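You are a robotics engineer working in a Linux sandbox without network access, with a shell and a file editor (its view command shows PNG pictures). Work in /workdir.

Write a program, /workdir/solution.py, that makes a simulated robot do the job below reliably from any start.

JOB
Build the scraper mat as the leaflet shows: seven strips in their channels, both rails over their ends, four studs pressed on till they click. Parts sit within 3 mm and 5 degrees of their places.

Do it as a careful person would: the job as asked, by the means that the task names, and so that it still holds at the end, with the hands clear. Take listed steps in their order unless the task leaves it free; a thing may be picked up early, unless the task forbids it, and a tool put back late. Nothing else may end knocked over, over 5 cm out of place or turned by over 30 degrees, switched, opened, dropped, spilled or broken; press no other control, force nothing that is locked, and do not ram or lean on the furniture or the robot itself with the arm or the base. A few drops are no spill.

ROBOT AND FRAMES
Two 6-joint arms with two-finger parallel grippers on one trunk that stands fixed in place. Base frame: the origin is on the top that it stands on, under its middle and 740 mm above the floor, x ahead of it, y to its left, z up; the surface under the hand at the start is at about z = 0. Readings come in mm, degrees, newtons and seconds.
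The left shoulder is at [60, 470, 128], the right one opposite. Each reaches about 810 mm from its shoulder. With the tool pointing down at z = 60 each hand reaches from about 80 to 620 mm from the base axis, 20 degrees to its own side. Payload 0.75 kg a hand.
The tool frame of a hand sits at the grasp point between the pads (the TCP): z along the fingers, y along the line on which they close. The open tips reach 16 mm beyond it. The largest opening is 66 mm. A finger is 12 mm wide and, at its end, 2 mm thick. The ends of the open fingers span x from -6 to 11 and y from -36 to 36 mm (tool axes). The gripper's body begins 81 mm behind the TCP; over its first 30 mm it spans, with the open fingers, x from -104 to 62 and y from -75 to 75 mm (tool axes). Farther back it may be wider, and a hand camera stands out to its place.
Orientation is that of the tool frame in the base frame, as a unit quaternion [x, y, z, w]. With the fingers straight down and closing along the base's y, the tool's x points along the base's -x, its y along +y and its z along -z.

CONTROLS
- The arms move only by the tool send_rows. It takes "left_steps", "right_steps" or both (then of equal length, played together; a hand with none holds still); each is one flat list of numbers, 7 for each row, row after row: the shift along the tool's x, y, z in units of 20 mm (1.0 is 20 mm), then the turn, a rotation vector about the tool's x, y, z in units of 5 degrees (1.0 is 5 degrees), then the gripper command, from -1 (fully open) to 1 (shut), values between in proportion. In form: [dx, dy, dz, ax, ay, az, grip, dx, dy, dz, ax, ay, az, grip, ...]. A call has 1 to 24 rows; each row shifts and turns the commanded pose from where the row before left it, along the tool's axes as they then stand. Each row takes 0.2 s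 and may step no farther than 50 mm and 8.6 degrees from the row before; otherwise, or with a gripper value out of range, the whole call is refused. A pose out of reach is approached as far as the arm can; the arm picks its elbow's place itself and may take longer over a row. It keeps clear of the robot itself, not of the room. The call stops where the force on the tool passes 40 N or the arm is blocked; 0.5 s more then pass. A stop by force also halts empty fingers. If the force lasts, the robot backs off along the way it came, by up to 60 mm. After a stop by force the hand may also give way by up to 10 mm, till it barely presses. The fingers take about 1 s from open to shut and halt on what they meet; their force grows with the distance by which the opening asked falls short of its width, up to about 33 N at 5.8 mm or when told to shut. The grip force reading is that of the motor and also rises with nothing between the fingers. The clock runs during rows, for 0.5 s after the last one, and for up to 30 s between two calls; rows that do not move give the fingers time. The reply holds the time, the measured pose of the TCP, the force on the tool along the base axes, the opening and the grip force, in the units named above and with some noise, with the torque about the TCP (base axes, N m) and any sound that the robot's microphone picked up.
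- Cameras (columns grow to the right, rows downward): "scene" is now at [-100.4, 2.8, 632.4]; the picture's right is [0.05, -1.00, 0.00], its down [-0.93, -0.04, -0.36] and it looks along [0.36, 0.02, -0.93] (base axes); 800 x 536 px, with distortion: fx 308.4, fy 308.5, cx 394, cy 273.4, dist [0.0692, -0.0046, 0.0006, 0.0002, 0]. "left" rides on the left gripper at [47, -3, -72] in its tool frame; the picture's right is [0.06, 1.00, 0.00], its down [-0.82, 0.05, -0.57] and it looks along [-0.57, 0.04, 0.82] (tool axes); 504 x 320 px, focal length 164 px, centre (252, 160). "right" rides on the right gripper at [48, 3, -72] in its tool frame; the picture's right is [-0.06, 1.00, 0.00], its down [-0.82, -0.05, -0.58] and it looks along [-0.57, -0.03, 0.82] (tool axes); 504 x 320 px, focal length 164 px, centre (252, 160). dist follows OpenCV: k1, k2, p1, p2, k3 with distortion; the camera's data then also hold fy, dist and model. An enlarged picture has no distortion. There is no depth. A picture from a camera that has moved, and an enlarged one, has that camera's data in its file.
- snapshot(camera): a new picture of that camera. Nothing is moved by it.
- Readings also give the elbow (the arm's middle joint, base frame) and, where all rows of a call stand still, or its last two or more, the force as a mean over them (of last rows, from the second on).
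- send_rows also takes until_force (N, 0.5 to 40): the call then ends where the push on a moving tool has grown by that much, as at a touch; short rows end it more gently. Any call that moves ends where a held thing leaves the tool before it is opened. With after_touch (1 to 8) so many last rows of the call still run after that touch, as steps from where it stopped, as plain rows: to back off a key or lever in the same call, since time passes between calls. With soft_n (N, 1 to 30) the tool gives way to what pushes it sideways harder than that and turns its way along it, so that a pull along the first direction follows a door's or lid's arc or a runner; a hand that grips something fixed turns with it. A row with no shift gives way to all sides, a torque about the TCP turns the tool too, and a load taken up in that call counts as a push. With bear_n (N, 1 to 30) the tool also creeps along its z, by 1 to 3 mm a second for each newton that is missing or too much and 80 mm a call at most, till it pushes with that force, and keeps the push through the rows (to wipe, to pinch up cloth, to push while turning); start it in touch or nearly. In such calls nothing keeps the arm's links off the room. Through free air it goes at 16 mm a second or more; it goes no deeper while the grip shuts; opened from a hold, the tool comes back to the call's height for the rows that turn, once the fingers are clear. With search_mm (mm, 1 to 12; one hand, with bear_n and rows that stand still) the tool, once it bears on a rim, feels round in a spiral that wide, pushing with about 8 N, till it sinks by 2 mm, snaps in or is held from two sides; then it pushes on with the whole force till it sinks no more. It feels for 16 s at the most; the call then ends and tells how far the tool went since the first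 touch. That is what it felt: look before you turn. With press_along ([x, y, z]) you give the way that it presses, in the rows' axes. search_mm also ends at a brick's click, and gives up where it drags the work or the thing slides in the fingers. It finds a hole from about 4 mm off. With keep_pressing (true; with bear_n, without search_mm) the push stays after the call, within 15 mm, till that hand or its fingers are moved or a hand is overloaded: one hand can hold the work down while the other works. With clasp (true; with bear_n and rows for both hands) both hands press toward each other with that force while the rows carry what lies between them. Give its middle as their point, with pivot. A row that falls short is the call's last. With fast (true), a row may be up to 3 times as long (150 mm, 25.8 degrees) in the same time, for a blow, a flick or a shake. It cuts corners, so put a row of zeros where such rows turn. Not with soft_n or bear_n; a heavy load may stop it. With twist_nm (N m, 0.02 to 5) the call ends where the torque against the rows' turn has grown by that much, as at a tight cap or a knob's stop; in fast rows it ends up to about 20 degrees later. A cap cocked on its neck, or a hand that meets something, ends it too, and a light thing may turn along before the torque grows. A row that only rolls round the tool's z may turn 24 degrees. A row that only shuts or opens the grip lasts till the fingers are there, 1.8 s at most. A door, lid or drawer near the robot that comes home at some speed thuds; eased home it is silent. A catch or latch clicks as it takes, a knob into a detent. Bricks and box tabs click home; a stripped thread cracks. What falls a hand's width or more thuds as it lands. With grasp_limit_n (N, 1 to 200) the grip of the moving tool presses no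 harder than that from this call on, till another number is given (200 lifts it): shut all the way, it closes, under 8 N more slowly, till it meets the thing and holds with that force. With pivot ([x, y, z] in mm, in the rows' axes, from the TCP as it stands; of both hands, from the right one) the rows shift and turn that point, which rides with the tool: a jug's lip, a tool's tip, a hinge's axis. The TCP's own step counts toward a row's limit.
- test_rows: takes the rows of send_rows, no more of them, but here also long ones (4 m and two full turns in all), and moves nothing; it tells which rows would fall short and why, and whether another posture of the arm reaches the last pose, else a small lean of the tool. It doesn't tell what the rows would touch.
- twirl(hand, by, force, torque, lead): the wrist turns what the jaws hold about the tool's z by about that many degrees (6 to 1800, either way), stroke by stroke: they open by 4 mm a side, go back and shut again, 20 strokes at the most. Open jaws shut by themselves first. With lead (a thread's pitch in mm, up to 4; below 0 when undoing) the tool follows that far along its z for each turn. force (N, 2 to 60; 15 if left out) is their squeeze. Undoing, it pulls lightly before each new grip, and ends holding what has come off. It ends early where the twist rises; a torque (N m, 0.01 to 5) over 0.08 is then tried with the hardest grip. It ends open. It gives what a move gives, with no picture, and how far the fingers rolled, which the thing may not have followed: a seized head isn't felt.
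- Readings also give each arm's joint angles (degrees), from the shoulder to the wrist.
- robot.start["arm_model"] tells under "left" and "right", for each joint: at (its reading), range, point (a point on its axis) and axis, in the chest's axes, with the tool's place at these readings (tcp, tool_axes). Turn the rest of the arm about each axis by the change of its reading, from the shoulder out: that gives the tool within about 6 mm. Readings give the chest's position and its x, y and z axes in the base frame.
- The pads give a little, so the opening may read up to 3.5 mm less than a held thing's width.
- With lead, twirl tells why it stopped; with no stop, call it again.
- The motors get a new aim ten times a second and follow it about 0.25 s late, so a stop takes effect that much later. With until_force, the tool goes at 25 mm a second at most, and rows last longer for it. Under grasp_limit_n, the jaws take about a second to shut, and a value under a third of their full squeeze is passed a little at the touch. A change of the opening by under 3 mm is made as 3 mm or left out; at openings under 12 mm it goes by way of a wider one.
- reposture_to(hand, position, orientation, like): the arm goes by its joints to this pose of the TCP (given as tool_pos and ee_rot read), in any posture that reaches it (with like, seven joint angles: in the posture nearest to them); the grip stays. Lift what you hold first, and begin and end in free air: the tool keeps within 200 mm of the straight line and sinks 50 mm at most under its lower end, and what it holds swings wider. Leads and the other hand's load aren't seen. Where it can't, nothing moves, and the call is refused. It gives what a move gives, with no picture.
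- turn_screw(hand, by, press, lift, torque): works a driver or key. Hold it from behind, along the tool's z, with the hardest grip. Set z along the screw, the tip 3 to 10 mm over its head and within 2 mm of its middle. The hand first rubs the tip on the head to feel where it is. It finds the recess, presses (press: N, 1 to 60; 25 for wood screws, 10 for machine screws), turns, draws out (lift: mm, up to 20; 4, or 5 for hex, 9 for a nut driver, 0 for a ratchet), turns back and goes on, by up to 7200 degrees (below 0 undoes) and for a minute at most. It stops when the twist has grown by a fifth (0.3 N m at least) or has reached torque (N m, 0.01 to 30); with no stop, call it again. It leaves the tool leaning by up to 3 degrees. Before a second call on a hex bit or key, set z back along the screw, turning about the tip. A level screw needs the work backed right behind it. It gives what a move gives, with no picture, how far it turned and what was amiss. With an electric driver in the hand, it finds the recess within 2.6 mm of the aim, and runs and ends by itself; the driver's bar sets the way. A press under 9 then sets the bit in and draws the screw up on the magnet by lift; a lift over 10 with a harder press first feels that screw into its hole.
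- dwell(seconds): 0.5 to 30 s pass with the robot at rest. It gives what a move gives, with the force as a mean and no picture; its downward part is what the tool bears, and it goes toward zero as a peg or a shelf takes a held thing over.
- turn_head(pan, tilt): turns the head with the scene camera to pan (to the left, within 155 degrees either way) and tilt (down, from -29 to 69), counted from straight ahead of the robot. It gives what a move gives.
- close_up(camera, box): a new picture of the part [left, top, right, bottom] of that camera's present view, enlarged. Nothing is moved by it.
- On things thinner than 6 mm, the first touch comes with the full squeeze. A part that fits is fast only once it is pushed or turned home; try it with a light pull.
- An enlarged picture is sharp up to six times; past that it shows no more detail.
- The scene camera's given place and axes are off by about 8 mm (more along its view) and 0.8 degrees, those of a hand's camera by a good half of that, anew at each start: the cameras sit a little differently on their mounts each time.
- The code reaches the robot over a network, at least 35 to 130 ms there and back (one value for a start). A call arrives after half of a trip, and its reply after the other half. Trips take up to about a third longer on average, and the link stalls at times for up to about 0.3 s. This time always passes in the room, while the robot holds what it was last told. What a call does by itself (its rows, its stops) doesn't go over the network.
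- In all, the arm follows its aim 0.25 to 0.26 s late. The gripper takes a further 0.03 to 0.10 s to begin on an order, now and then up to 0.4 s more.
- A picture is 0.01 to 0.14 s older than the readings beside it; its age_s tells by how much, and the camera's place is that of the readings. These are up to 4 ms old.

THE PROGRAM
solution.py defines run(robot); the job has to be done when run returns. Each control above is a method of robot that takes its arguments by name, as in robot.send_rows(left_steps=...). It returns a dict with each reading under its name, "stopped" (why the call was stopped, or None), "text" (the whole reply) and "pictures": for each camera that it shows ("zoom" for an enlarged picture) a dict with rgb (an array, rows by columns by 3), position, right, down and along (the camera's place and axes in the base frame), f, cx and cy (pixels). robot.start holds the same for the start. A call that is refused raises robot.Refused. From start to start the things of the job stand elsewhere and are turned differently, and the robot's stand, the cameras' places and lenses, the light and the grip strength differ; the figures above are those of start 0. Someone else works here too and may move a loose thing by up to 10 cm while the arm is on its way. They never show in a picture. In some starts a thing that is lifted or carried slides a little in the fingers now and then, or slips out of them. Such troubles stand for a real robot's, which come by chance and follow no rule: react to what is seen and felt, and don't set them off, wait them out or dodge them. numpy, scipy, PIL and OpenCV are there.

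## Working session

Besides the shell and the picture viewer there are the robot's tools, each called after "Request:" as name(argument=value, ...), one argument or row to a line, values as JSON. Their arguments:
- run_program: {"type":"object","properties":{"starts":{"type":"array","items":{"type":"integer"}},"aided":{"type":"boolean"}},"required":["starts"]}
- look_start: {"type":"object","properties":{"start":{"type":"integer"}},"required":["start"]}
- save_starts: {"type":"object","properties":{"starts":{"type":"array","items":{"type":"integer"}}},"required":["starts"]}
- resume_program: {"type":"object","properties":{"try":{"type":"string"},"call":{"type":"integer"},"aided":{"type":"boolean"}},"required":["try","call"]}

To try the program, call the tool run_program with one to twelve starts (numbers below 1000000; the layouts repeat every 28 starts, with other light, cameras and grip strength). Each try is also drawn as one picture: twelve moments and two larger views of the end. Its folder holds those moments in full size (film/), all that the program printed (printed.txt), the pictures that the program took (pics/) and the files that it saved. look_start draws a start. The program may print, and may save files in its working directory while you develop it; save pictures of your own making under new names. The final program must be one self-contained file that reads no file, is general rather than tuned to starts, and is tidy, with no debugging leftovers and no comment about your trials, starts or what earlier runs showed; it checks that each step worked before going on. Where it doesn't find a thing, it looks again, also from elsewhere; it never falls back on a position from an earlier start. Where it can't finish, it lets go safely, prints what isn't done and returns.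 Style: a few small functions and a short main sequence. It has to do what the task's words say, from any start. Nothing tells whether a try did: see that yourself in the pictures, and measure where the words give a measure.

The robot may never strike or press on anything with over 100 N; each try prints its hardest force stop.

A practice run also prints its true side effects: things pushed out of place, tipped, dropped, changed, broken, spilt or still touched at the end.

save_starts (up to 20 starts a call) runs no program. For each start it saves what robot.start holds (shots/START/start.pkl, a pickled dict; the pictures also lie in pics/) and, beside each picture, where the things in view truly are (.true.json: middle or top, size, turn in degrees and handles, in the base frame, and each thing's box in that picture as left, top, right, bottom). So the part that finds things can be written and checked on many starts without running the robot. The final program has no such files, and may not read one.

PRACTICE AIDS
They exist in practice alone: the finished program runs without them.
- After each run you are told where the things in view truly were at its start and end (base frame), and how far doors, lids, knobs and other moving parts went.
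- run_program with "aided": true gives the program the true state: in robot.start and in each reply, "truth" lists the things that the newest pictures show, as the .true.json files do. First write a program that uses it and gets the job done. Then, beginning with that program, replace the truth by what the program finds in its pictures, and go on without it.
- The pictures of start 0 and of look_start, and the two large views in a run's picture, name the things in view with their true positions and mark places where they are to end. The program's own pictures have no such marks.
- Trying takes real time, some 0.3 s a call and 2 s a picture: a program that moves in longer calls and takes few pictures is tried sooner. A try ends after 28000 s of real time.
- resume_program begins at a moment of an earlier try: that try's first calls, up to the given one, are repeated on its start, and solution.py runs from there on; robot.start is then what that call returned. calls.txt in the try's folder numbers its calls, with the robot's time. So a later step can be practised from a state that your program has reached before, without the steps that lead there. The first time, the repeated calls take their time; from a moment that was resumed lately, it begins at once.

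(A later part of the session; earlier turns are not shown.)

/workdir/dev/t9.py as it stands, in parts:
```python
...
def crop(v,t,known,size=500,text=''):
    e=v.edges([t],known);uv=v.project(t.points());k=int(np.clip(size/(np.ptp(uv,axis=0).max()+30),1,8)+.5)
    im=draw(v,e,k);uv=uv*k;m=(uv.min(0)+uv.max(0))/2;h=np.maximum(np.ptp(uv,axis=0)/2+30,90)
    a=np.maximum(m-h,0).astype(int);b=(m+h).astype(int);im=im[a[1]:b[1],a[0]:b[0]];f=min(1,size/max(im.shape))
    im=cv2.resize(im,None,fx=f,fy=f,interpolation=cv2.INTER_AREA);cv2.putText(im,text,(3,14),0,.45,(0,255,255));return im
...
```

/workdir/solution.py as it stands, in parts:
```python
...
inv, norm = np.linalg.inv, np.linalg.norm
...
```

Request:
run_program(
  starts=[575,578,584,586,599,602,611,625,637,649,663,683],
)

```text
start 575: the program ran to its end; ended at 898 s after 733 calls; force stops 0; side effects: none; picture: runs/035_start575/film.png
truly, at the start (base frame, mm): grey felt strip middle [302.0, -154.0, 11.0], turned -87.0 degrees; black brush strip middle [338.0, 304.0, 11.0], turned -92.0 degrees; red felt strip middle [352.0, 420.0, 11.0], turned -92.0 degrees; green felt strip middle [419.0, -239.0, 11.0], turned 101.0 degrees; red felt strip middle [333.0, -94.0, 11.0], turned 85.0 degrees; black brush strip middle [327.0, 591.0, 11.0], turned 89.0 degrees; grey felt strip middle [320.0, 361.0, 11.0], turned -96.0 degrees; locking rail middle [322.0, 502.0, 4.0], turned -11.0 degrees; locking rail middle [460.0, -352.0, 4.0], turned -2.0 degrees; yellow press stud middle [275.0, -344.0, 6.0], turned 136.0 degrees; yellow press stud middle [149.0, -207.0, 6.0], turned -143.0 degrees; yellow press stud middle [460.0, -162.0, 6.0], turned -52.0 degrees; yellow press stud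 middle [195.0, -227.0, 6.0], turned -94.0 degrees; rubber mat bed middle [345.0, 100.0, 14.0], turned -90.0 degrees; leaflet middle [621.0, 118.0, 133.0], turned -88.0 degrees
truly, at the end (base frame, mm): grey felt strip middle [344.0, -5.0, 16.0], turned -90.0 degrees; black brush strip middle [344.0, 31.0, 16.0], turned -90.0 degrees; red felt strip middle [344.0, 139.0, 16.0], turned -90.0 degrees; green felt strip middle [345.0, 103.0, 16.0], turned -90.0 degrees; red felt strip middle [344.0, 66.0, 16.0], turned -90.0 degrees; black brush strip middle [344.0, 175.0, 16.0], turned 90.0 degrees; grey felt strip middle [344.0, 211.0, 16.0], turned -90.0 degrees; locking rail middle [452.0, 103.0, 16.0], turned -90.0 degrees; locking rail middle [236.0, 103.0, 16.0], turned 90.0 degrees; yellow press stud middle [452.0, 241.0, 26.0], turned -127.0 degrees; yellow press stud middle [236.0, -35.0, 26.0], turned 136.0 degrees; yellow press stud middle [452.0, -35.0, 26.0], turned -20.0 degrees; yellow press stud middle [236.0, 241.0, 26.0], turned -29.0 degrees
green: it is no longer there
stud: the grasp has missed
The mat is built.

start 578: the program ran to its end; ended at 778 s after 597 calls; force stops 0; side effects: none; picture: runs/035_start578/film.png
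truly, at the start (base frame, mm): grey felt strip middle [374.0, -151.0, 11.0], turned -84.0 degrees; black brush strip middle [384.0, 297.0, 11.0], turned -92.0 degrees; red felt strip middle [315.0, 408.0, 11.0], turned -90.0 degrees; green felt strip middle [180.0, -212.0, 11.0], turned -90.0 degrees; red felt strip middle [356.0, -92.0, 11.0], turned -91.0 degrees; black brush strip middle [368.0, 482.0, 11.0], turned -103.0 degrees; grey felt strip middle [321.0, 353.0, 11.0], turned -95.0 degrees; locking rail middle [290.0, 566.0, 4.0], turned -3.0 degrees; locking rail middle [406.0, -393.0, 4.0], turned -149.0 degrees; yellow press stud middle [175.0, -54.0, 6.0], turned 3.0 degrees; yellow press stud middle [440.0, -249.0, 6.0], turned 119.0 degrees; yellow press stud middle [116.0, -40.0, 6.0], turned -138.0 degrees; yellow press stud middle [83.0, -307.0, 6.0], turned -50.0 degrees; rubber mat bed middle [345.0, 100.0, 14.0], turned -90.0 degrees; leaflet middle [616.0, 86.0, 133.0], turned -89.0 degrees
truly, at the end (base frame, mm): grey felt strip middle [345.0, -7.0, 16.0], turned -90.0 degrees; black brush strip middle [344.0, 30.0, 16.0], turned -90.0 degrees; red felt strip middle [345.0, 138.0, 16.0], turned -90.0 degrees; green felt strip middle [346.0, 102.0, 16.0], turned 90.0 degrees; red felt strip middle [345.0, 66.0, 16.0], turned 90.0 degrees; black brush strip middle [344.0, 174.0, 16.0], turned -90.0 degrees; grey felt strip middle [344.0, 210.0, 16.0], turned -90.0 degrees; locking rail middle [453.0, 102.0, 16.0], turned -90.0 degrees; locking rail middle [237.0, 101.0, 16.0], turned -90.0 degrees; yellow press stud middle [237.0, 239.0, 26.0], turned 5.0 degrees; yellow press stud middle [453.0, -36.0, 26.0], turned 142.0 degrees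; yellow press stud middle [453.0, 240.0, 26.0], turned -172.0 degrees; yellow press stud middle [237.0, -37.0, 26.0], turned -82.0 degrees
green: stopped in row 5 (left hand): the held thing left the tool; the commanded pose is now the measured one
rail: stopped in row 6 (right hand): the held thing left the tool; the commanded pose is now the measured one
rail: stopped in row 7 (right hand): the held thing left the tool; the commanded pose is now the measured one
The mat is built.

start 584: the program ran to its end; ended at 726 s after 587 calls; force stops 0; side effects: none; picture: runs/035_start584/film.png
truly, at the start (base frame, mm): grey felt strip middle [345.0, -143.0, 11.0], turned -92.0 degrees; black brush strip middle [316.0, 291.0, 11.0], turned -89.0 degrees; red felt strip middle [472.0, 477.0, 11.0], turned -89.0 degrees; green felt strip middle [353.0, -222.0, 11.0], turned -91.0 degrees; red felt strip middle [351.0, -90.0, 11.0], turned -89.0 degrees; black brush strip middle [399.0, 622.0, 11.0], turned -82.0 degrees; grey felt strip middle [254.0, 346.0, 11.0], turned 89.0 degrees; locking rail middle [360.0, 525.0, 4.0], turned 0.0 degrees; locking rail middle [213.0, -305.0, 4.0], turned -175.0 degrees; yellow press stud middle [171.0, -209.0, 6.0], turned 100.0 degrees; yellow press stud middle [152.0, 60.0, 6.0], turned -149.0 degrees; yellow press stud middle [100.0, -71.0, 6.0], turned -132.0 degrees; yellow press stud middle [106.0, -145.0, 6.0], turned -156.0 degrees; rubber mat bed middle [345.0, 100.0, 14.0], turned -90.0 degrees; leaflet middle [618.0, 175.0, 133.0], turned -93.0 degrees
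truly, at the end (base frame, mm): grey felt strip middle [345.0, -7.0, 16.0], turned -90.0 degrees; black brush strip middle [345.0, 29.0, 16.0], turned -90.0 degrees; red felt strip middle [346.0, 137.0, 16.0], turned -90.0 degrees; green felt strip middle [346.0, 101.0, 16.0], turned 90.0 degrees; red felt strip middle [345.0, 65.0, 16.0], turned 90.0 degrees; black brush strip middle [345.0, 173.0, 16.0], turned -90.0 degrees; grey felt strip middle [345.0, 209.0, 16.0], turned 90.0 degrees; locking rail middle [453.0, 101.0, 16.0], turned -90.0 degrees; locking rail middle [238.0, 101.0, 16.0], turned -90.0 degrees; yellow press stud middle [237.0, -37.0, 26.0], turned 98.0 degrees; yellow press stud middle [454.0, 239.0, 26.0], turned -122.0 degrees; yellow press stud middle [238.0, 239.0, 26.0], turned -132.0 degrees; yellow press stud middle [453.0, -37.0, 26.0], turned 176.0 degrees
The mat is built.

start 586: the program ran to its end; ended at 732 s after 657 calls; force stops 0; side effects: none; picture: runs/035_start586/film.png
truly, at the start (base frame, mm): grey felt strip middle [343.0, -257.0, 11.0], turned -85.0 degrees; black brush strip middle [326.0, 191.0, 11.0], turned -85.0 degrees; red felt strip middle [278.0, 543.0, 11.0], turned -70.0 degrees; green felt strip middle [395.0, -314.0, 11.0], turned -92.0 degrees; red felt strip middle [364.0, -192.0, 11.0], turned -96.0 degrees; black brush strip middle [278.0, 372.0, 11.0], turned -87.0 degrees; grey felt strip middle [305.0, 257.0, 11.0], turned -86.0 degrees; locking rail middle [378.0, 436.0, 4.0], turned 0.0 degrees; locking rail middle [396.0, -511.0, 4.0], turned -180.0 degrees; yellow press stud middle [101.0, -184.0, 6.0], turned -176.0 degrees; yellow press stud middle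 [292.0, -402.0, 6.0], turned 58.0 degrees; yellow press stud middle [446.0, -363.0, 6.0], turned 154.0 degrees; yellow press stud middle [131.0, -286.0, 6.0], turned -138.0 degrees; rubber mat bed middle [345.0, 0.0, 14.0], turned -90.0 degrees; leaflet middle [610.0, 78.0, 133.0], turned -86.0 degrees
truly, at the end (base frame, mm): grey felt strip middle [344.0, -108.0, 16.0], turned -90.0 degrees; black brush strip middle [344.0, -72.0, 16.0], turned 90.0 degrees; red felt strip middle [345.0, 37.0, 16.0], turned -90.0 degrees; green felt strip middle [346.0, 1.0, 16.0], turned -90.0 degrees; red felt strip middle [344.0, -36.0, 16.0], turned -90.0 degrees; black brush strip middle [345.0, 73.0, 16.0], turned -90.0 degrees; grey felt strip middle [345.0, 109.0, 16.0], turned -90.0 degrees; locking rail middle [453.0, 1.0, 16.0], turned 90.0 degrees; locking rail middle [237.0, 1.0, 16.0], turned -90.0 degrees; yellow press stud middle [454.0, 138.0, 26.0], turned -142.0 degrees; yellow press stud middle [237.0, -137.0, 26.0], turned 87.0 degrees; yellow press stud middle [238.0, 139.0, 26.0], turned -178.0 degrees; yellow press stud middle [453.0, -138.0, 26.0], turned -139.0 degrees
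The mat is built.

start 599: the program ran to its end; ended at 741 s after 598 calls; force stops 0; side effects: none; picture: runs/035_start599/film.png
truly, at the start (base frame, mm): grey felt strip middle [329.0, -141.0, 11.0], turned -89.0 degrees; black brush strip middle [354.0, 284.0, 11.0], turned -90.0 degrees; red felt strip middle [286.0, 390.0, 11.0], turned -87.0 degrees; green felt strip middle [370.0, -204.0, 11.0], turned -88.0 degrees; red felt strip middle [340.0, -100.0, 11.0], turned -90.0 degrees; black brush strip middle [424.0, 455.0, 11.0], turned -88.0 degrees; grey felt strip middle [395.0, 341.0, 11.0], turned 92.0 degrees; locking rail middle [325.0, 562.0, 4.0], turned 160.0 degrees; locking rail middle [481.0, -369.0, 4.0], turned 173.0 degrees; yellow press stud middle [284.0, -259.0, 6.0], turned -142.0 degrees; yellow press stud middle [131.0, -162.0, 6.0], turned -101.0 degrees; yellow press stud middle [556.0, -185.0, 6.0], turned 148.0 degrees; yellow press stud middle [504.0, 12.0, 6.0], turned -173.0 degrees; rubber mat bed middle [345.0, 100.0, 14.0], turned -90.0 degrees; leaflet middle [629.0, 100.0, 133.0], turned -90.0 degrees
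truly, at the end (base frame, mm): grey felt strip middle [345.0, -7.0, 16.0], turned -90.0 degrees; black brush strip middle [345.0, 29.0, 16.0], turned -90.0 degrees; red felt strip middle [345.0, 137.0, 16.0], turned -90.0 degrees; green felt strip middle [346.0, 101.0, 16.0], turned 90.0 degrees; red felt strip middle [345.0, 65.0, 16.0], turned 90.0 degrees; black brush strip middle [345.0, 173.0, 16.0], turned -90.0 degrees; grey felt strip middle [344.0, 209.0, 16.0], turned 90.0 degrees; locking rail middle [453.0, 101.0, 16.0], turned 90.0 degrees; locking rail middle [237.0, 100.0, 16.0], turned -90.0 degrees; yellow press stud middle [237.0, 239.0, 26.0], turned -40.0 degrees; yellow press stud middle [453.0, 239.0, 26.0], turned -41.0 degrees; yellow press stud middle [453.0, -37.0, 26.0], turned 128.0 degrees; yellow press stud middle [237.0, -37.0, 26.0], turned 156.0 degrees
The mat is built.

start 602: the program ran to its end; ended at 767 s after 616 calls; force stops 0; side effects: none; picture: runs/035_start602/film.png
truly, at the start (base frame, mm): grey felt strip middle [340.0, -155.0, 11.0], turned -90.0 degrees; black brush strip middle [296.0, 308.0, 11.0], turned -98.0 degrees; red felt strip middle [412.0, 512.0, 11.0], turned 89.0 degrees; green felt strip middle [172.0, -157.0, 11.0], turned -6.0 degrees; red felt strip middle [500.0, -66.0, 11.0], turned -179.0 degrees; black brush strip middle [318.0, 468.0, 11.0], turned -88.0 degrees; grey felt strip middle [275.0, 378.0, 11.0], turned -94.0 degrees; locking rail middle [258.0, 575.0, 4.0], turned 177.0 degrees; locking rail middle [360.0, -349.0, 4.0], turned -170.0 degrees; yellow press stud middle [419.0, -96.0, 6.0], turned -145.0 degrees; yellow press stud middle [565.0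, -212.0, 6.0], turned -8.0 degrees; yellow press stud middle [266.0, -94.0, 6.0], turned -179.0 degrees; yellow press stud middle [327.0, -244.0, 6.0], turned -100.0 degrees; rubber mat bed middle [345.0, 100.0, 14.0], turned -90.0 degrees; leaflet middle [626.0, 105.0, 133.0], turned -90.0 degrees
truly, at the end (base frame, mm): grey felt strip middle [345.0, -6.0, 16.0], turned -90.0 degrees; black brush strip middle [345.0, 30.0, 16.0], turned -90.0 degrees; red felt strip middle [345.0, 138.0, 16.0], turned 90.0 degrees; green felt strip middle [346.0, 102.0, 16.0], turned 90.0 degrees; red felt strip middle [345.0, 66.0, 16.0], turned -90.0 degrees; black brush strip middle [344.0, 174.0, 16.0], turned -90.0 degrees; grey felt strip middle [344.0, 210.0, 16.0], turned -90.0 degrees; locking rail middle [453.0, 102.0, 16.0], turned 90.0 degrees; locking rail middle [237.0, 102.0, 16.0], turned -90.0 degrees; yellow press stud middle [237.0, 240.0, 26.0], turned 154.0 degrees; yellow press stud middle [237.0, -36.0, 26.0], turned 25.0 degrees; yellow press stud middle [453.0, 240.0, 26.0], turned -148.0 degrees; yellow press stud middle [453.0, -36.0, 26.0], turned -72.0 degrees
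The mat is built.

start 611: the program ran to its end; ended at 797 s after 626 calls; force stops 0; side effects: none; picture: runs/035_start611/film.png
truly, at the start (base frame, mm): grey felt strip middle [340.0, -155.0, 11.0], turned -90.0 degrees; black brush strip middle [236.0, 306.0, 11.0], turned -94.0 degrees; red felt strip middle [328.0, 397.0, 11.0], turned 92.0 degrees; green felt strip middle [609.0, -272.0, 11.0], turned -36.0 degrees; red felt strip middle [382.0, -96.0, 11.0], turned -83.0 degrees; black brush strip middle [408.0, 467.0, 11.0], turned -78.0 degrees; grey felt strip middle [340.0, 355.0, 11.0], turned -90.0 degrees; locking rail middle [409.0, 626.0, 4.0], turned 32.0 degrees; locking rail middle [108.0, -169.0, 4.0], turned -92.0 degrees; yellow press stud middle [187.0, -26.0, 6.0], turned 30.0 degrees; yellow press stud middle [361.0, -223.0, 6.0], turned 129.0 degrees; yellow press stud middle [329.0, -381.0, 6.0], turned 159.0 degrees; yellow press stud middle [353.0, -296.0, 6.0], turned 65.0 degrees; rubber mat bed middle [345.0, 100.0, 14.0], turned -90.0 degrees; leaflet middle [602.0, 163.0, 133.0], turned -88.0 degrees
truly, at the end (base frame, mm): grey felt strip middle [345.0, -7.0, 16.0], turned -90.0 degrees; black brush strip middle [345.0, 29.0, 16.0], turned -90.0 degrees; red felt strip middle [344.0, 137.0, 16.0], turned 90.0 degrees; green felt strip middle [345.0, 101.0, 16.0], turned 90.0 degrees; red felt strip middle [345.0, 65.0, 16.0], turned 90.0 degrees; black brush strip middle [344.0, 173.0, 16.0], turned -90.0 degrees; grey felt strip middle [344.0, 209.0, 16.0], turned -90.0 degrees; locking rail middle [453.0, 101.0, 16.0], turned -90.0 degrees; locking rail middle [237.0, 100.0, 16.0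], turned -90.0 degrees; yellow press stud middle [453.0, 239.0, 26.0], turned 1.0 degrees; yellow press stud middle [237.0, -37.0, 26.0], turned 158.0 degrees; yellow press stud middle [237.0, 239.0, 26.0], turned -111.0 degrees; yellow press stud middle [453.0, -37.0, 26.0], turned 39.0 degrees
The mat is built.

start 625: the program ran to its end; ended at 786 s after 667 calls; force stops 0; side effects: none; picture: runs/035_start625/film.png
truly, at the start (base frame, mm): grey felt strip middle [317.0, -251.0, 11.0], turned -87.0 degrees; black brush strip middle [355.0, 180.0, 11.0], turned -88.0 degrees; red felt strip middle [380.0, 309.0, 11.0], turned -87.0 degrees; green felt strip middle [167.0, -319.0, 11.0], turned -90.0 degrees; red felt strip middle [331.0, -185.0, 11.0], turned -91.0 degrees; black brush strip middle [359.0, 375.0, 11.0], turned -84.0 degrees; grey felt strip middle [335.0, 244.0, 11.0], turned -88.0 degrees; locking rail middle [332.0, 490.0, 4.0], turned 23.0 degrees; locking rail middle [470.0, -427.0, 4.0], turned -39.0 degrees; yellow press stud middle [40.0, -89.0, 6.0], turned -104.0 degrees; yellow press stud middle [613.0, -207.0, 6.0], turned 170.0 degrees; yellow press stud middle [604.0, -262.0, 6.0], turned 102.0 degrees; yellow press stud middle [135.0, -270.0, 6.0], turned -160.0 degrees; rubber mat bed middle [345.0, 0.0, 14.0], turned -90.0 degrees
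truly, at the end (base frame, mm): grey felt strip middle [343.0, -105.0, 16.0], turned -89.0 degrees; black brush strip middle [343.0, -69.0, 16.0], turned 91.0 degrees; red felt strip middle [341.0, 39.0, 16.0], turned -89.0 degrees; green felt strip middle [342.0, 3.0, 16.0], turned 91.0 degrees; red felt strip middle [343.0, -34.0, 16.0], turned -89.0 degrees; black brush strip middle [340.0, 75.0, 16.0], turned -89.0 degrees; grey felt strip middle [340.0, 111.0, 16.0], turned -89.0 degrees; locking rail middle [450.0, 5.0, 16.0], turned 91.0 degrees; locking rail middle [234.0, 1.0, 16.0], turned 91.0 degrees; yellow press stud middle [453.0, -133.0, 26.0], turned 82.0 degrees; yellow press stud middle [237.0, -137.0, 26.0], turned -5.0 degrees; yellow press stud middle [231.0, 139.0, 26.0], turned 134.0 degrees; yellow press stud middle [447.0, 143.0, 26.0], turned -131.0 degrees
The mat is built.

start 637: the program ran to its end; ended at 713 s after 598 calls; force stops 0; side effects: none; picture: runs/035_start637/film.png
truly, at the start (base frame, mm): grey felt strip middle [528.0, -216.0, 11.0], turned 91.0 degrees; black brush strip middle [206.0, 258.0, 11.0], turned 92.0 degrees; red felt strip middle [363.0, 363.0, 11.0], turned -92.0 degrees; green felt strip middle [340.0, -260.0, 11.0], turned -90.0 degrees; red felt strip middle [350.0, -170.0, 11.0], turned -92.0 degrees; black brush strip middle [372.0, 426.0, 11.0], turned -91.0 degrees; grey felt strip middle [353.0, 307.0, 11.0], turned -92.0 degrees; locking rail middle [295.0, 530.0, 4.0], turned -17.0 degrees; locking rail middle [300.0, -470.0, 4.0], turned 132.0 degrees; yellow press stud middle [328.0, -214.0, 6.0], turned -82.0 degrees; yellow press stud middle [132.0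, -32.0, 6.0], turned -155.0 degrees; yellow press stud middle [102.0, -170.0, 6.0], turned -156.0 degrees; yellow press stud middle [471.0, -321.0, 6.0], turned -112.0 degrees; rubber mat bed middle [345.0, 50.0, 14.0], turned -90.0 degrees; leaflet middle [598.0, 33.0, 133.0], turned -86.0 degrees
truly, at the end (base frame, mm): grey felt strip middle [344.0, -59.0, 16.0], turned 90.0 degrees; black brush strip middle [344.0, -22.0, 16.0], turned -90.0 degrees; red felt strip middle [344.0, 86.0, 16.0], turned -90.0 degrees; green felt strip middle [345.0, 50.0, 16.0], turned 90.0 degrees; red felt strip middle [344.0, 13.0, 16.0], turned -90.0 degrees; black brush strip middle [344.0, 122.0, 16.0], turned -90.0 degrees; grey felt strip middle [344.0, 157.0, 16.0], turned -90.0 degrees; locking rail middle [453.0, 49.0, 16.0], turned -90.0 degrees; locking rail middle [237.0, 49.0, 16.0], turned -90.0 degrees; yellow press stud middle [237.0, -89.0, 26.0], turned -49.0 degrees; yellow press stud middle [453.0, 188.0, 26.0], turned 114.0 degrees; yellow press stud middle [453.0, -88.0, 26.0], turned 143.0 degrees; yellow press stud middle [237.0, 187.0, 26.0], turned -19.0 degrees
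The mat is built.

start 649: the program ran to its end; ended at 788 s after 648 calls; force stops 0; side effects: none; picture: runs/035_start649/film.png
truly, at the start (base frame, mm): grey felt strip middle [167.0, -145.0, 11.0], turned 92.0 degrees; black brush strip middle [349.0, 300.0, 11.0], turned -89.0 degrees; red felt strip middle [358.0, 452.0, 11.0], turned -94.0 degrees; green felt strip middle [449.0, -178.0, 11.0], turned -111.0 degrees; red felt strip middle [186.0, -89.0, 11.0], turned 93.0 degrees; black brush strip middle [330.0, 534.0, 11.0], turned -79.0 degrees; grey felt strip middle [408.0, 359.0, 11.0], turned -85.0 degrees; locking rail middle [437.0, 655.0, 4.0], turned 0.0 degrees; locking rail middle [364.0, -335.0, 4.0], turned 1.0 degrees; yellow press stud middle [329.0, -271.0, 6.0], turned -33.0 degrees; yellow press stud middle [184.0, 27.0, 6.0], turned -146.0 degrees; yellow press stud middle [269.0, -284.0, 6.0], turned 15.0 degrees; yellow press stud middle [500.0, -262.0, 6.0], turned -105.0 degrees; rubber mat bed middle [345.0, 100.0, 14.0], turned -90.0 degrees; leaflet middle [605.0, 103.0, 133.0], turned -91.0 degrees
truly, at the end (base frame, mm): grey felt strip middle [344.0, -5.0, 16.0], turned 90.0 degrees; black brush strip middle [344.0, 31.0, 16.0], turned -90.0 degrees; red felt strip middle [344.0, 139.0, 16.0], turned -90.0 degrees; green felt strip middle [345.0, 103.0, 16.0], turned 90.0 degrees; red felt strip middle [344.0, 67.0, 16.0], turned -90.0 degrees; black brush strip middle [344.0, 175.0, 16.0], turned -90.0 degrees; grey felt strip middle [344.0, 211.0, 16.0], turned -90.0 degrees; locking rail middle [453.0, 103.0, 16.0], turned -90.0 degrees; locking rail middle [236.0, 103.0, 16.0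], turned 90.0 degrees; yellow press stud middle [453.0, -35.0, 26.0], turned -3.0 degrees; yellow press stud middle [452.0, 241.0, 26.0], turned -142.0 degrees; yellow press stud middle [237.0, -35.0, 26.0], turned 38.0 degrees; yellow press stud middle [236.0, 241.0, 26.0], turned -16.0 degrees
red: it is no longer there
The mat is built.

start 663: the program ran to its end; ended at 683 s after 577 calls; force stops 0; side effects: none; picture: runs/035_start663/film.png
truly, at the start (base frame, mm): grey felt strip middle [515.0, -322.0, 11.0], turned -85.0 degrees; black brush strip middle [356.0, 277.0, 11.0], turned -89.0 degrees; red felt strip middle [365.0, 519.0, 11.0], turned 92.0 degrees; green felt strip middle [306.0, -547.0, 11.0], turned -120.0 degrees; red felt strip middle [362.0, -193.0, 11.0], turned -96.0 degrees; black brush strip middle [260.0, 338.0, 11.0], turned -90.0 degrees; grey felt strip middle [338.0, 204.0, 11.0], turned -92.0 degrees; locking rail middle [391.0, 413.0, 4.0], turned -2.0 degrees; locking rail middle [377.0, -417.0, 4.0], turned 1.0 degrees; yellow press stud middle [380.0, -264.0, 6.0], turned -72.0 degrees; yellow press stud middle [148.0, -174.0, 6.0], turned 51.0 degrees; yellow press stud middle [576.0, -179.0, 6.0], turned -90.0 degrees; yellow press stud middle [182.0, -120.0, 6.0], turned 134.0 degrees
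truly, at the end (base frame, mm): grey felt strip middle [343.0, -109.0, 16.0], turned -90.0 degrees; black brush strip middle [343.0, -73.0, 16.0], turned 90.0 degrees; red felt strip middle [344.0, 35.0, 16.0], turned 90.0 degrees; green felt strip middle [345.0, -1.0, 16.0], turned -90.0 degrees; red felt strip middle [344.0, -37.0, 16.0], turned -90.0 degrees; black brush strip middle [344.0, 71.0, 16.0], turned -90.0 degrees; grey felt strip middle [344.0, 107.0, 16.0], turned -90.0 degrees; locking rail middle [236.0, 0.0, 16.0], turned -90.0 degrees; locking rail middle [452.0, -1.0, 16.0], turned -90.0 degrees; yellow press stud middle [236.0, 137.0, 26.0], turned -42.0 degrees; yellow press stud middle [452.0, -139.0, 26.0], turned 51.0 degrees; yellow press stud middle [236.0, -139.0, 26.0], turned 87.0 degrees; yellow press stud middle [452.0, 137.0, 26.0], turned 172.0 degrees
red: the hand's camera doesn't show what it should
The mat is built.

start 683: the program ran to its end; ended at 701 s after 547 calls; force stops 0; side effects: none; picture: runs/035_start683/film.png
truly, at the start (base frame, mm): grey felt strip middle [329.0, -140.0, 11.0], turned -89.0 degrees; black brush strip middle [354.0, 284.0, 11.0], turned -90.0 degrees; red felt strip middle [286.0, 390.0, 11.0], turned -87.0 degrees; green felt strip middle [370.0, -204.0, 11.0], turned -88.0 degrees; red felt strip middle [340.0, -100.0, 11.0], turned -90.0 degrees; black brush strip middle [424.0, 455.0, 11.0], turned -88.0 degrees; grey felt strip middle [395.0, 341.0, 11.0], turned 92.0 degrees; locking rail middle [325.0, 562.0, 4.0], turned 160.0 degrees; locking rail middle [481.0, -368.0, 4.0], turned 173.0 degrees; yellow press stud middle [284.0, -259.0, 6.0],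 turned -142.0 degrees; yellow press stud middle [131.0, -162.0, 6.0], turned -101.0 degrees; yellow press stud middle [556.0, -185.0, 6.0], turned 148.0 degrees; yellow press stud middle [504.0, 12.0, 6.0], turned -173.0 degrees; rubber mat bed middle [345.0, 100.0, 14.0], turned -90.0 degrees; leaflet middle [629.0, 100.0, 133.0], turned -90.0 degrees
truly, at the end (base frame, mm): grey felt strip middle [345.0, -6.0, 16.0], turned -90.0 degrees; black brush strip middle [345.0, 30.0, 16.0], turned -90.0 degrees; red felt strip middle [345.0, 138.0, 16.0], turned -90.0 degrees; green felt strip middle [345.0, 102.0, 16.0], turned 90.0 degrees; red felt strip middle [345.0, 66.0, 16.0], turned 90.0 degrees; black brush strip middle [344.0, 174.0, 16.0], turned -90.0 degrees; grey felt strip middle [344.0, 210.0, 16.0], turned 90.0 degrees; locking rail middle [453.0, 101.0, 16.0], turned 90.0 degrees; locking rail middle [237.0, 101.0, 16.0], turned -90.0 degrees; yellow press stud middle [237.0, 240.0, 26.0], turned -174.0 degrees; yellow press stud middle [453.0, 240.0, 26.0], turned -41.0 degrees; yellow press stud middle [453.0, -36.0, 26.0], turned 145.0 degrees; yellow press stud middle [237.0, -36.0, 26.0], turned 160.0 degrees
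The mat is built.
```

```bash
cd /workdir; head -c 600 runs/034_start571/calls.txt; echo; wc -l runs/034_start571/calls.txt; ls runs/034_start571/pics | wc -l; ls runs/034_start571/pics | head -5
```

```text
1 1.8 s reposture_to
2 2.6 s send_rows
3 2.6 s close_up
4 3.8 s send_rows
5 3.9 s close_up
6 5.0 s send_rows
7 5.1 s close_up
8 6.9 s reposture_to
9 7.7 s send_rows
10 7.7 s close_up
11 8.9 s send_rows
12 8.9 s close_up
13 10.1 s send_rows
14 10.2 s close_up
15 11.5 s turn_head
16 11.5 s snapshot
17 11.6 s close_up
18 12.0 s close_up
19 12.3 s close_up
20 12.6 s close_up
21 13.1 s close_up
22 14.1 s close_up
23 15.5 s close_up
24 16.2 s close_up
25 17.7 s close_up
26 18.2 s close_up
27 19.9 s close_up
28 20.5 s close_up
29 21.9 s close_up
30 22.2 s close_up
31 22.9 s close_up
32 23.4 s close_u
799 runs/034_start571/calls.txt
532
000_left.json
000_left.png
000_right.json
000_right.png
000_scene.json
```

View /workdir/runs/034_start571/film.png

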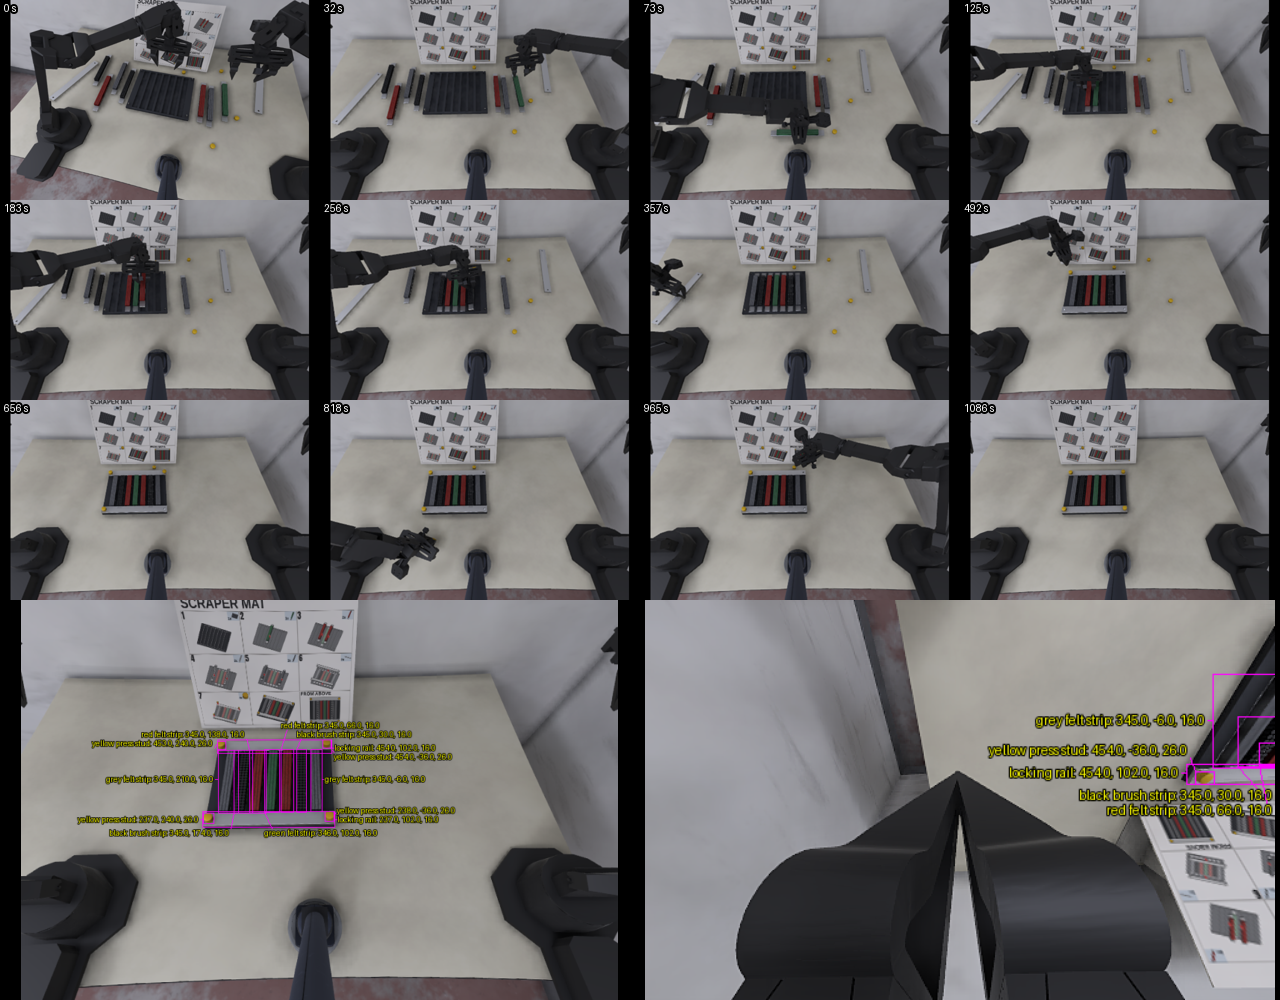

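```bash
cd /workdir
awk '{t=$2; if(NR>1 && t-p>9) print "call",$1,$4,"at",t,"after",t-p; p=t}' runs/034_start571/calls.txt | tail -22
cat > /tmp/meas2.py <<'E'
import numpy as np
raw='''560 294 -55 294 -19 294 89 294 53 293 17 293 125 293 161 402 53 186 52 186 -85 185 191 401 191 402 -85 295 50
562 345 -7 345 29 345 137 346 102 345 66 345 174 345 209 453 101 237 101 238 240 453 -37 237 -36 454 239 345 100
564 344 -5 344 31 344 138 345 103 344 67 344 175 344 211 453 102 237 102 452 241 237 -36 236 240 453 -35 345 100
565 344 -6 344 31 344 139 345 103 344 67 344 175 344 211 452 102 236 102 236 -35 452 241 236 241 452 -35 345 100
566 344 -6 344 30 344 138 345 102 344 66 344 174 344 210 453 103 236 101 237 -36 452 240 453 -36 236 240 345 100
567 344 -7 344 30 344 138 344 102 345 66 344 173 344 210 452 102 236 102 236 239 452 240 453 -36 237 -37 345 100
568 344 -5 344 31 344 139 345 103 345 67 344 175 344 211 453 103 237 103 453 241 453 -35 237 241 237 -35 345 100
569 344 -109 345 -72 345 35 346 -1 345 -36 345 71 345 108 453 -1 237 0 453 -139 237 -138 237 138 453 137 345 0
570 346 -7 345 30 345 137 346 101 345 65 345 173 345 210 453 101 237 101 238 -37 238 239 454 239 454 -37 345 100
571 345 -6 345 30 345 138 346 102 345 66 345 174 345 210 454 102 237 102 237 240 453 240 454 -36 238 -36 345 100
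572 344 -7 344 29 344 137 345 101 344 65 344 173 344 209 453 101 237 101 452 -37 237 239 453 239 236 -37 345 100
573 345 -6 345 30 345 138 346 102 345 66 344 174 344 210 453 101 237 102 453 -36 453 240 237 240 237 -36 345 100
575 344 -5 344 31 344 139 345 103 344 66 344 175 344 211 452 103 236 103 452 241 236 -35 452 -35 236 241 345 100
578 345 -7 344 30 345 138 346 102 345 66 344 174 344 210 453 102 237 101 237 239 453 -36 453 240 237 -37 345 100
584 345 -7 345 29 346 137 346 101 345 65 345 173 345 209 453 101 238 101 237 -37 454 239 238 239 453 -37 345 100
586 344 -108 344 -72 345 37 346 1 344 -36 345 73 345 109 453 1 237 1 454 138 237 -137 238 139 453 -138 345 0
599 345 -7 345 29 345 137 346 101 345 65 345 173 344 209 453 101 237 100 237 239 453 239 453 -37 237 -37 345 100
602 345 -6 345 30 345 138 346 102 345 66 344 174 344 210 453 102 237 102 237 240 237 -36 453 240 453 -36 345 100
611 345 -7 345 29 344 137 345 101 345 65 344 173 344 209 453 101 237 100 453 239 237 -37 237 239 453 -37 345 100
625 343 -105 343 -69 341 39 342 3 343 -34 340 75 340 111 450 5 234 1 453 -133 237 -137 231 139 447 143 345 0
637 344 -59 344 -22 344 86 345 50 344 13 344 122 344 157 453 49 237 49 237 -89 453 188 453 -88 237 187 345 50
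649 344 -5 344 31 344 139 345 103 344 67 344 175 344 211 453 103 236 103 453 -35 452 241 237 -35 236 241 345 100
663 343 -109 343 -73 344 35 345 -1 344 -37 344 71 344 107 236 0 452 -1 236 137 452 -139 236 -139 452 137 345 0
683 345 -6 345 30 345 138 345 102 345 66 344 174 344 210 453 101 237 101 237 240 453 240 453 -36 237 -36 345 100'''
K=[-3,-2,1,0,-1,2,3]; W=[];B=[]
for l in raw.split('\n'):
    v=np.array(l.split()[1:],float).reshape(-1,2); st,ra,su,b0=v[:7],v[7:9],v[9:13],v[13]
    c=su.mean(0); d=su-c; nom=np.sign(d)*[108,138]
    a=np.arctan2((nom[:,0]*d[:,1]-nom[:,1]*d[:,0]).sum(),(nom*d).sum()); R=np.array([[np.cos(a),-np.sin(a)],[np.sin(a),np.cos(a)]])
    e=[np.linalg.norm((p-c)@R-(0,36*k)) for p,k in zip(st,K)]+[np.linalg.norm(abs((p-c)@R)-(108,0)) for p in ra]+list(np.linalg.norm(d@R-nom,axis=1))
    W.append(max(e));B.append(np.linalg.norm(c-b0))
print(len(W),'worst part %.1f mm; bed moved at most %.1f mm'%(max(W),max(B)))
E
python /tmp/meas2.py
echo slips: $(cat runs/03[345]_start*/printed.txt | grep -c 'left the tool') in $(grep -l 'left the tool' runs/03[345]_start*/printed.txt | wc -l) tries
cat runs/03[345]_start*/printed.txt | sed -E 's/stopped in row [0-9]+ \((left|right) hand\): //; s/^[a-z]+: //' | cut -c1-50 | sort | uniq -c
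md5sum solution.py runs/035_start683/solution.py
python - <<'E'
from PIL import Image, ImageDraw
import glob
D=sorted(glob.glob('/workdir/runs/03[45]_start*'))
W=Image.new('RGB',(6*300,4*201))
for i,d in enumerate(D):
    im=Image.open(sorted(glob.glob(d+'/film/*.png'))[11]).convert('RGB'); w,h=im.size
    im=im.crop((int(w*.25),int(h*.15),int(w*.75),int(h*.65))).resize((300,201),Image.LANCZOS)
    ImageDraw.Draw(im).text((4,4),d[-3:],fill=(255,255,0)); W.paste(im,(i%6*300,i//6*201))
W.save('/tmp/m.png')
E
```

```text
call 442 send_rows at 521.5 after 10.5
call 561 send_rows at 666.1 after 9.2
call 583 send_rows at 707.5 after 15.6
call 607 send_rows at 776.2 after 28.8
call 626 send_rows at 812.1 after 12.2
call 647 send_rows at 869.3 after 25.5
call 671 send_rows at 912.4 after 10.1
call 691 send_rows at 949.1 after 11.5
24 worst part 1.4 mm; bed moved at most 4.2 mm
slips: 12 in 10 tries
     36 The mat is built.
      1 it doesn't go over the pins
      6 it is no longer there
      3 the force on the tool passed its limit at 40 N (th
      2 the grasp has missed
      2 the hand's camera doesn't show what it should
     12 the held thing left the tool; the commanded pose i
dc8ba57640d0dc2ce146486e51d81399  solution.py
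dc8ba57640d0dc2ce146486e51d81399  runs/035_start683/solution.py
```

View /tmp/m.png

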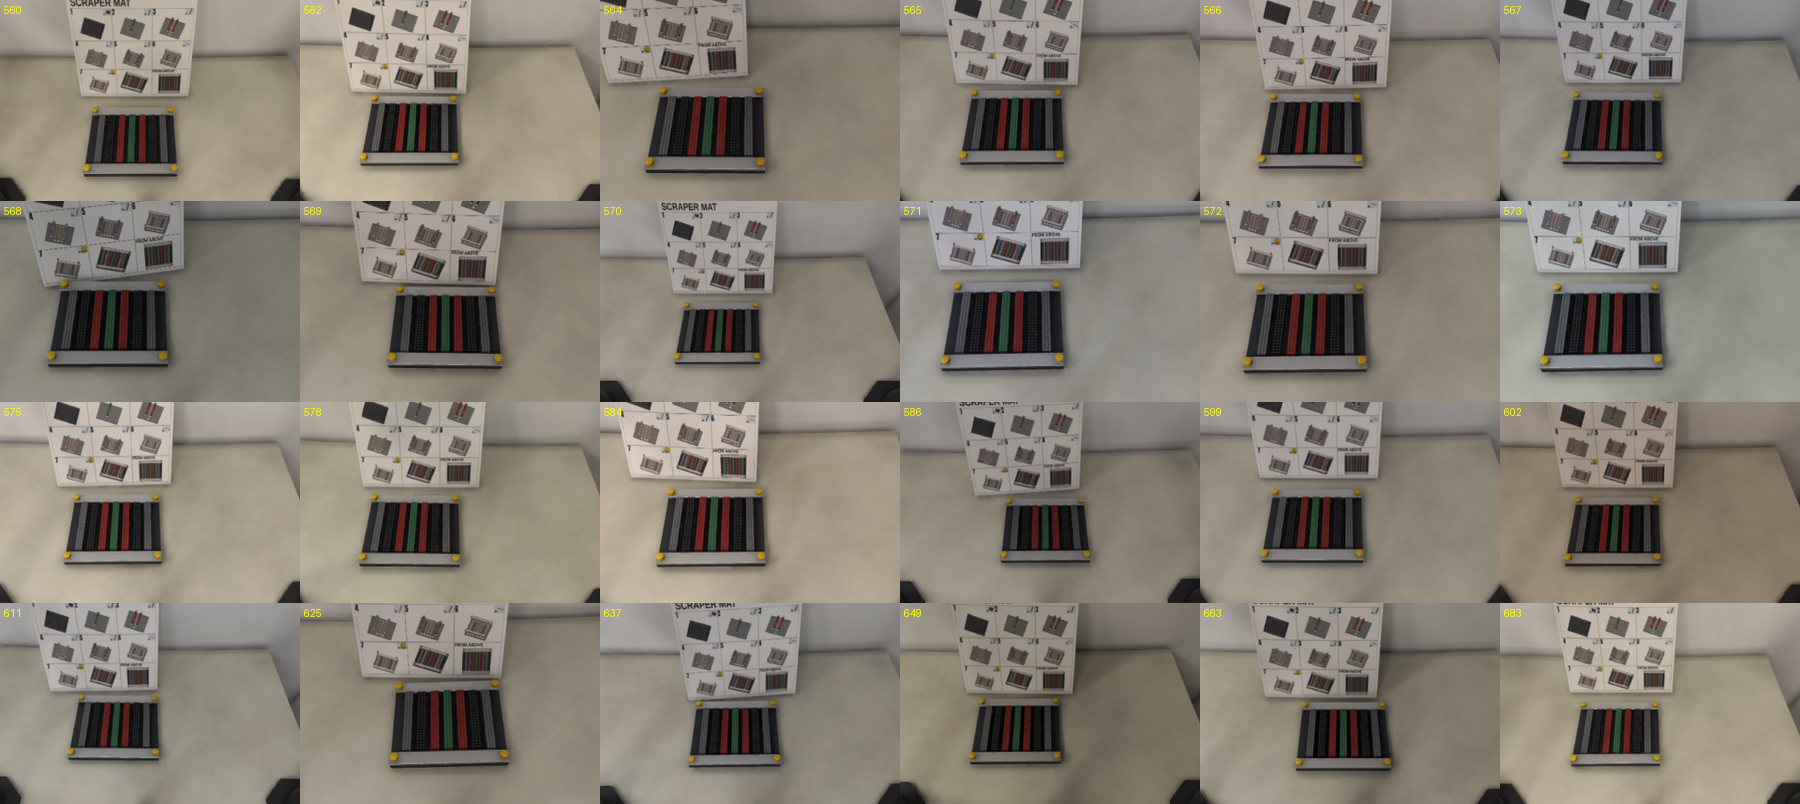

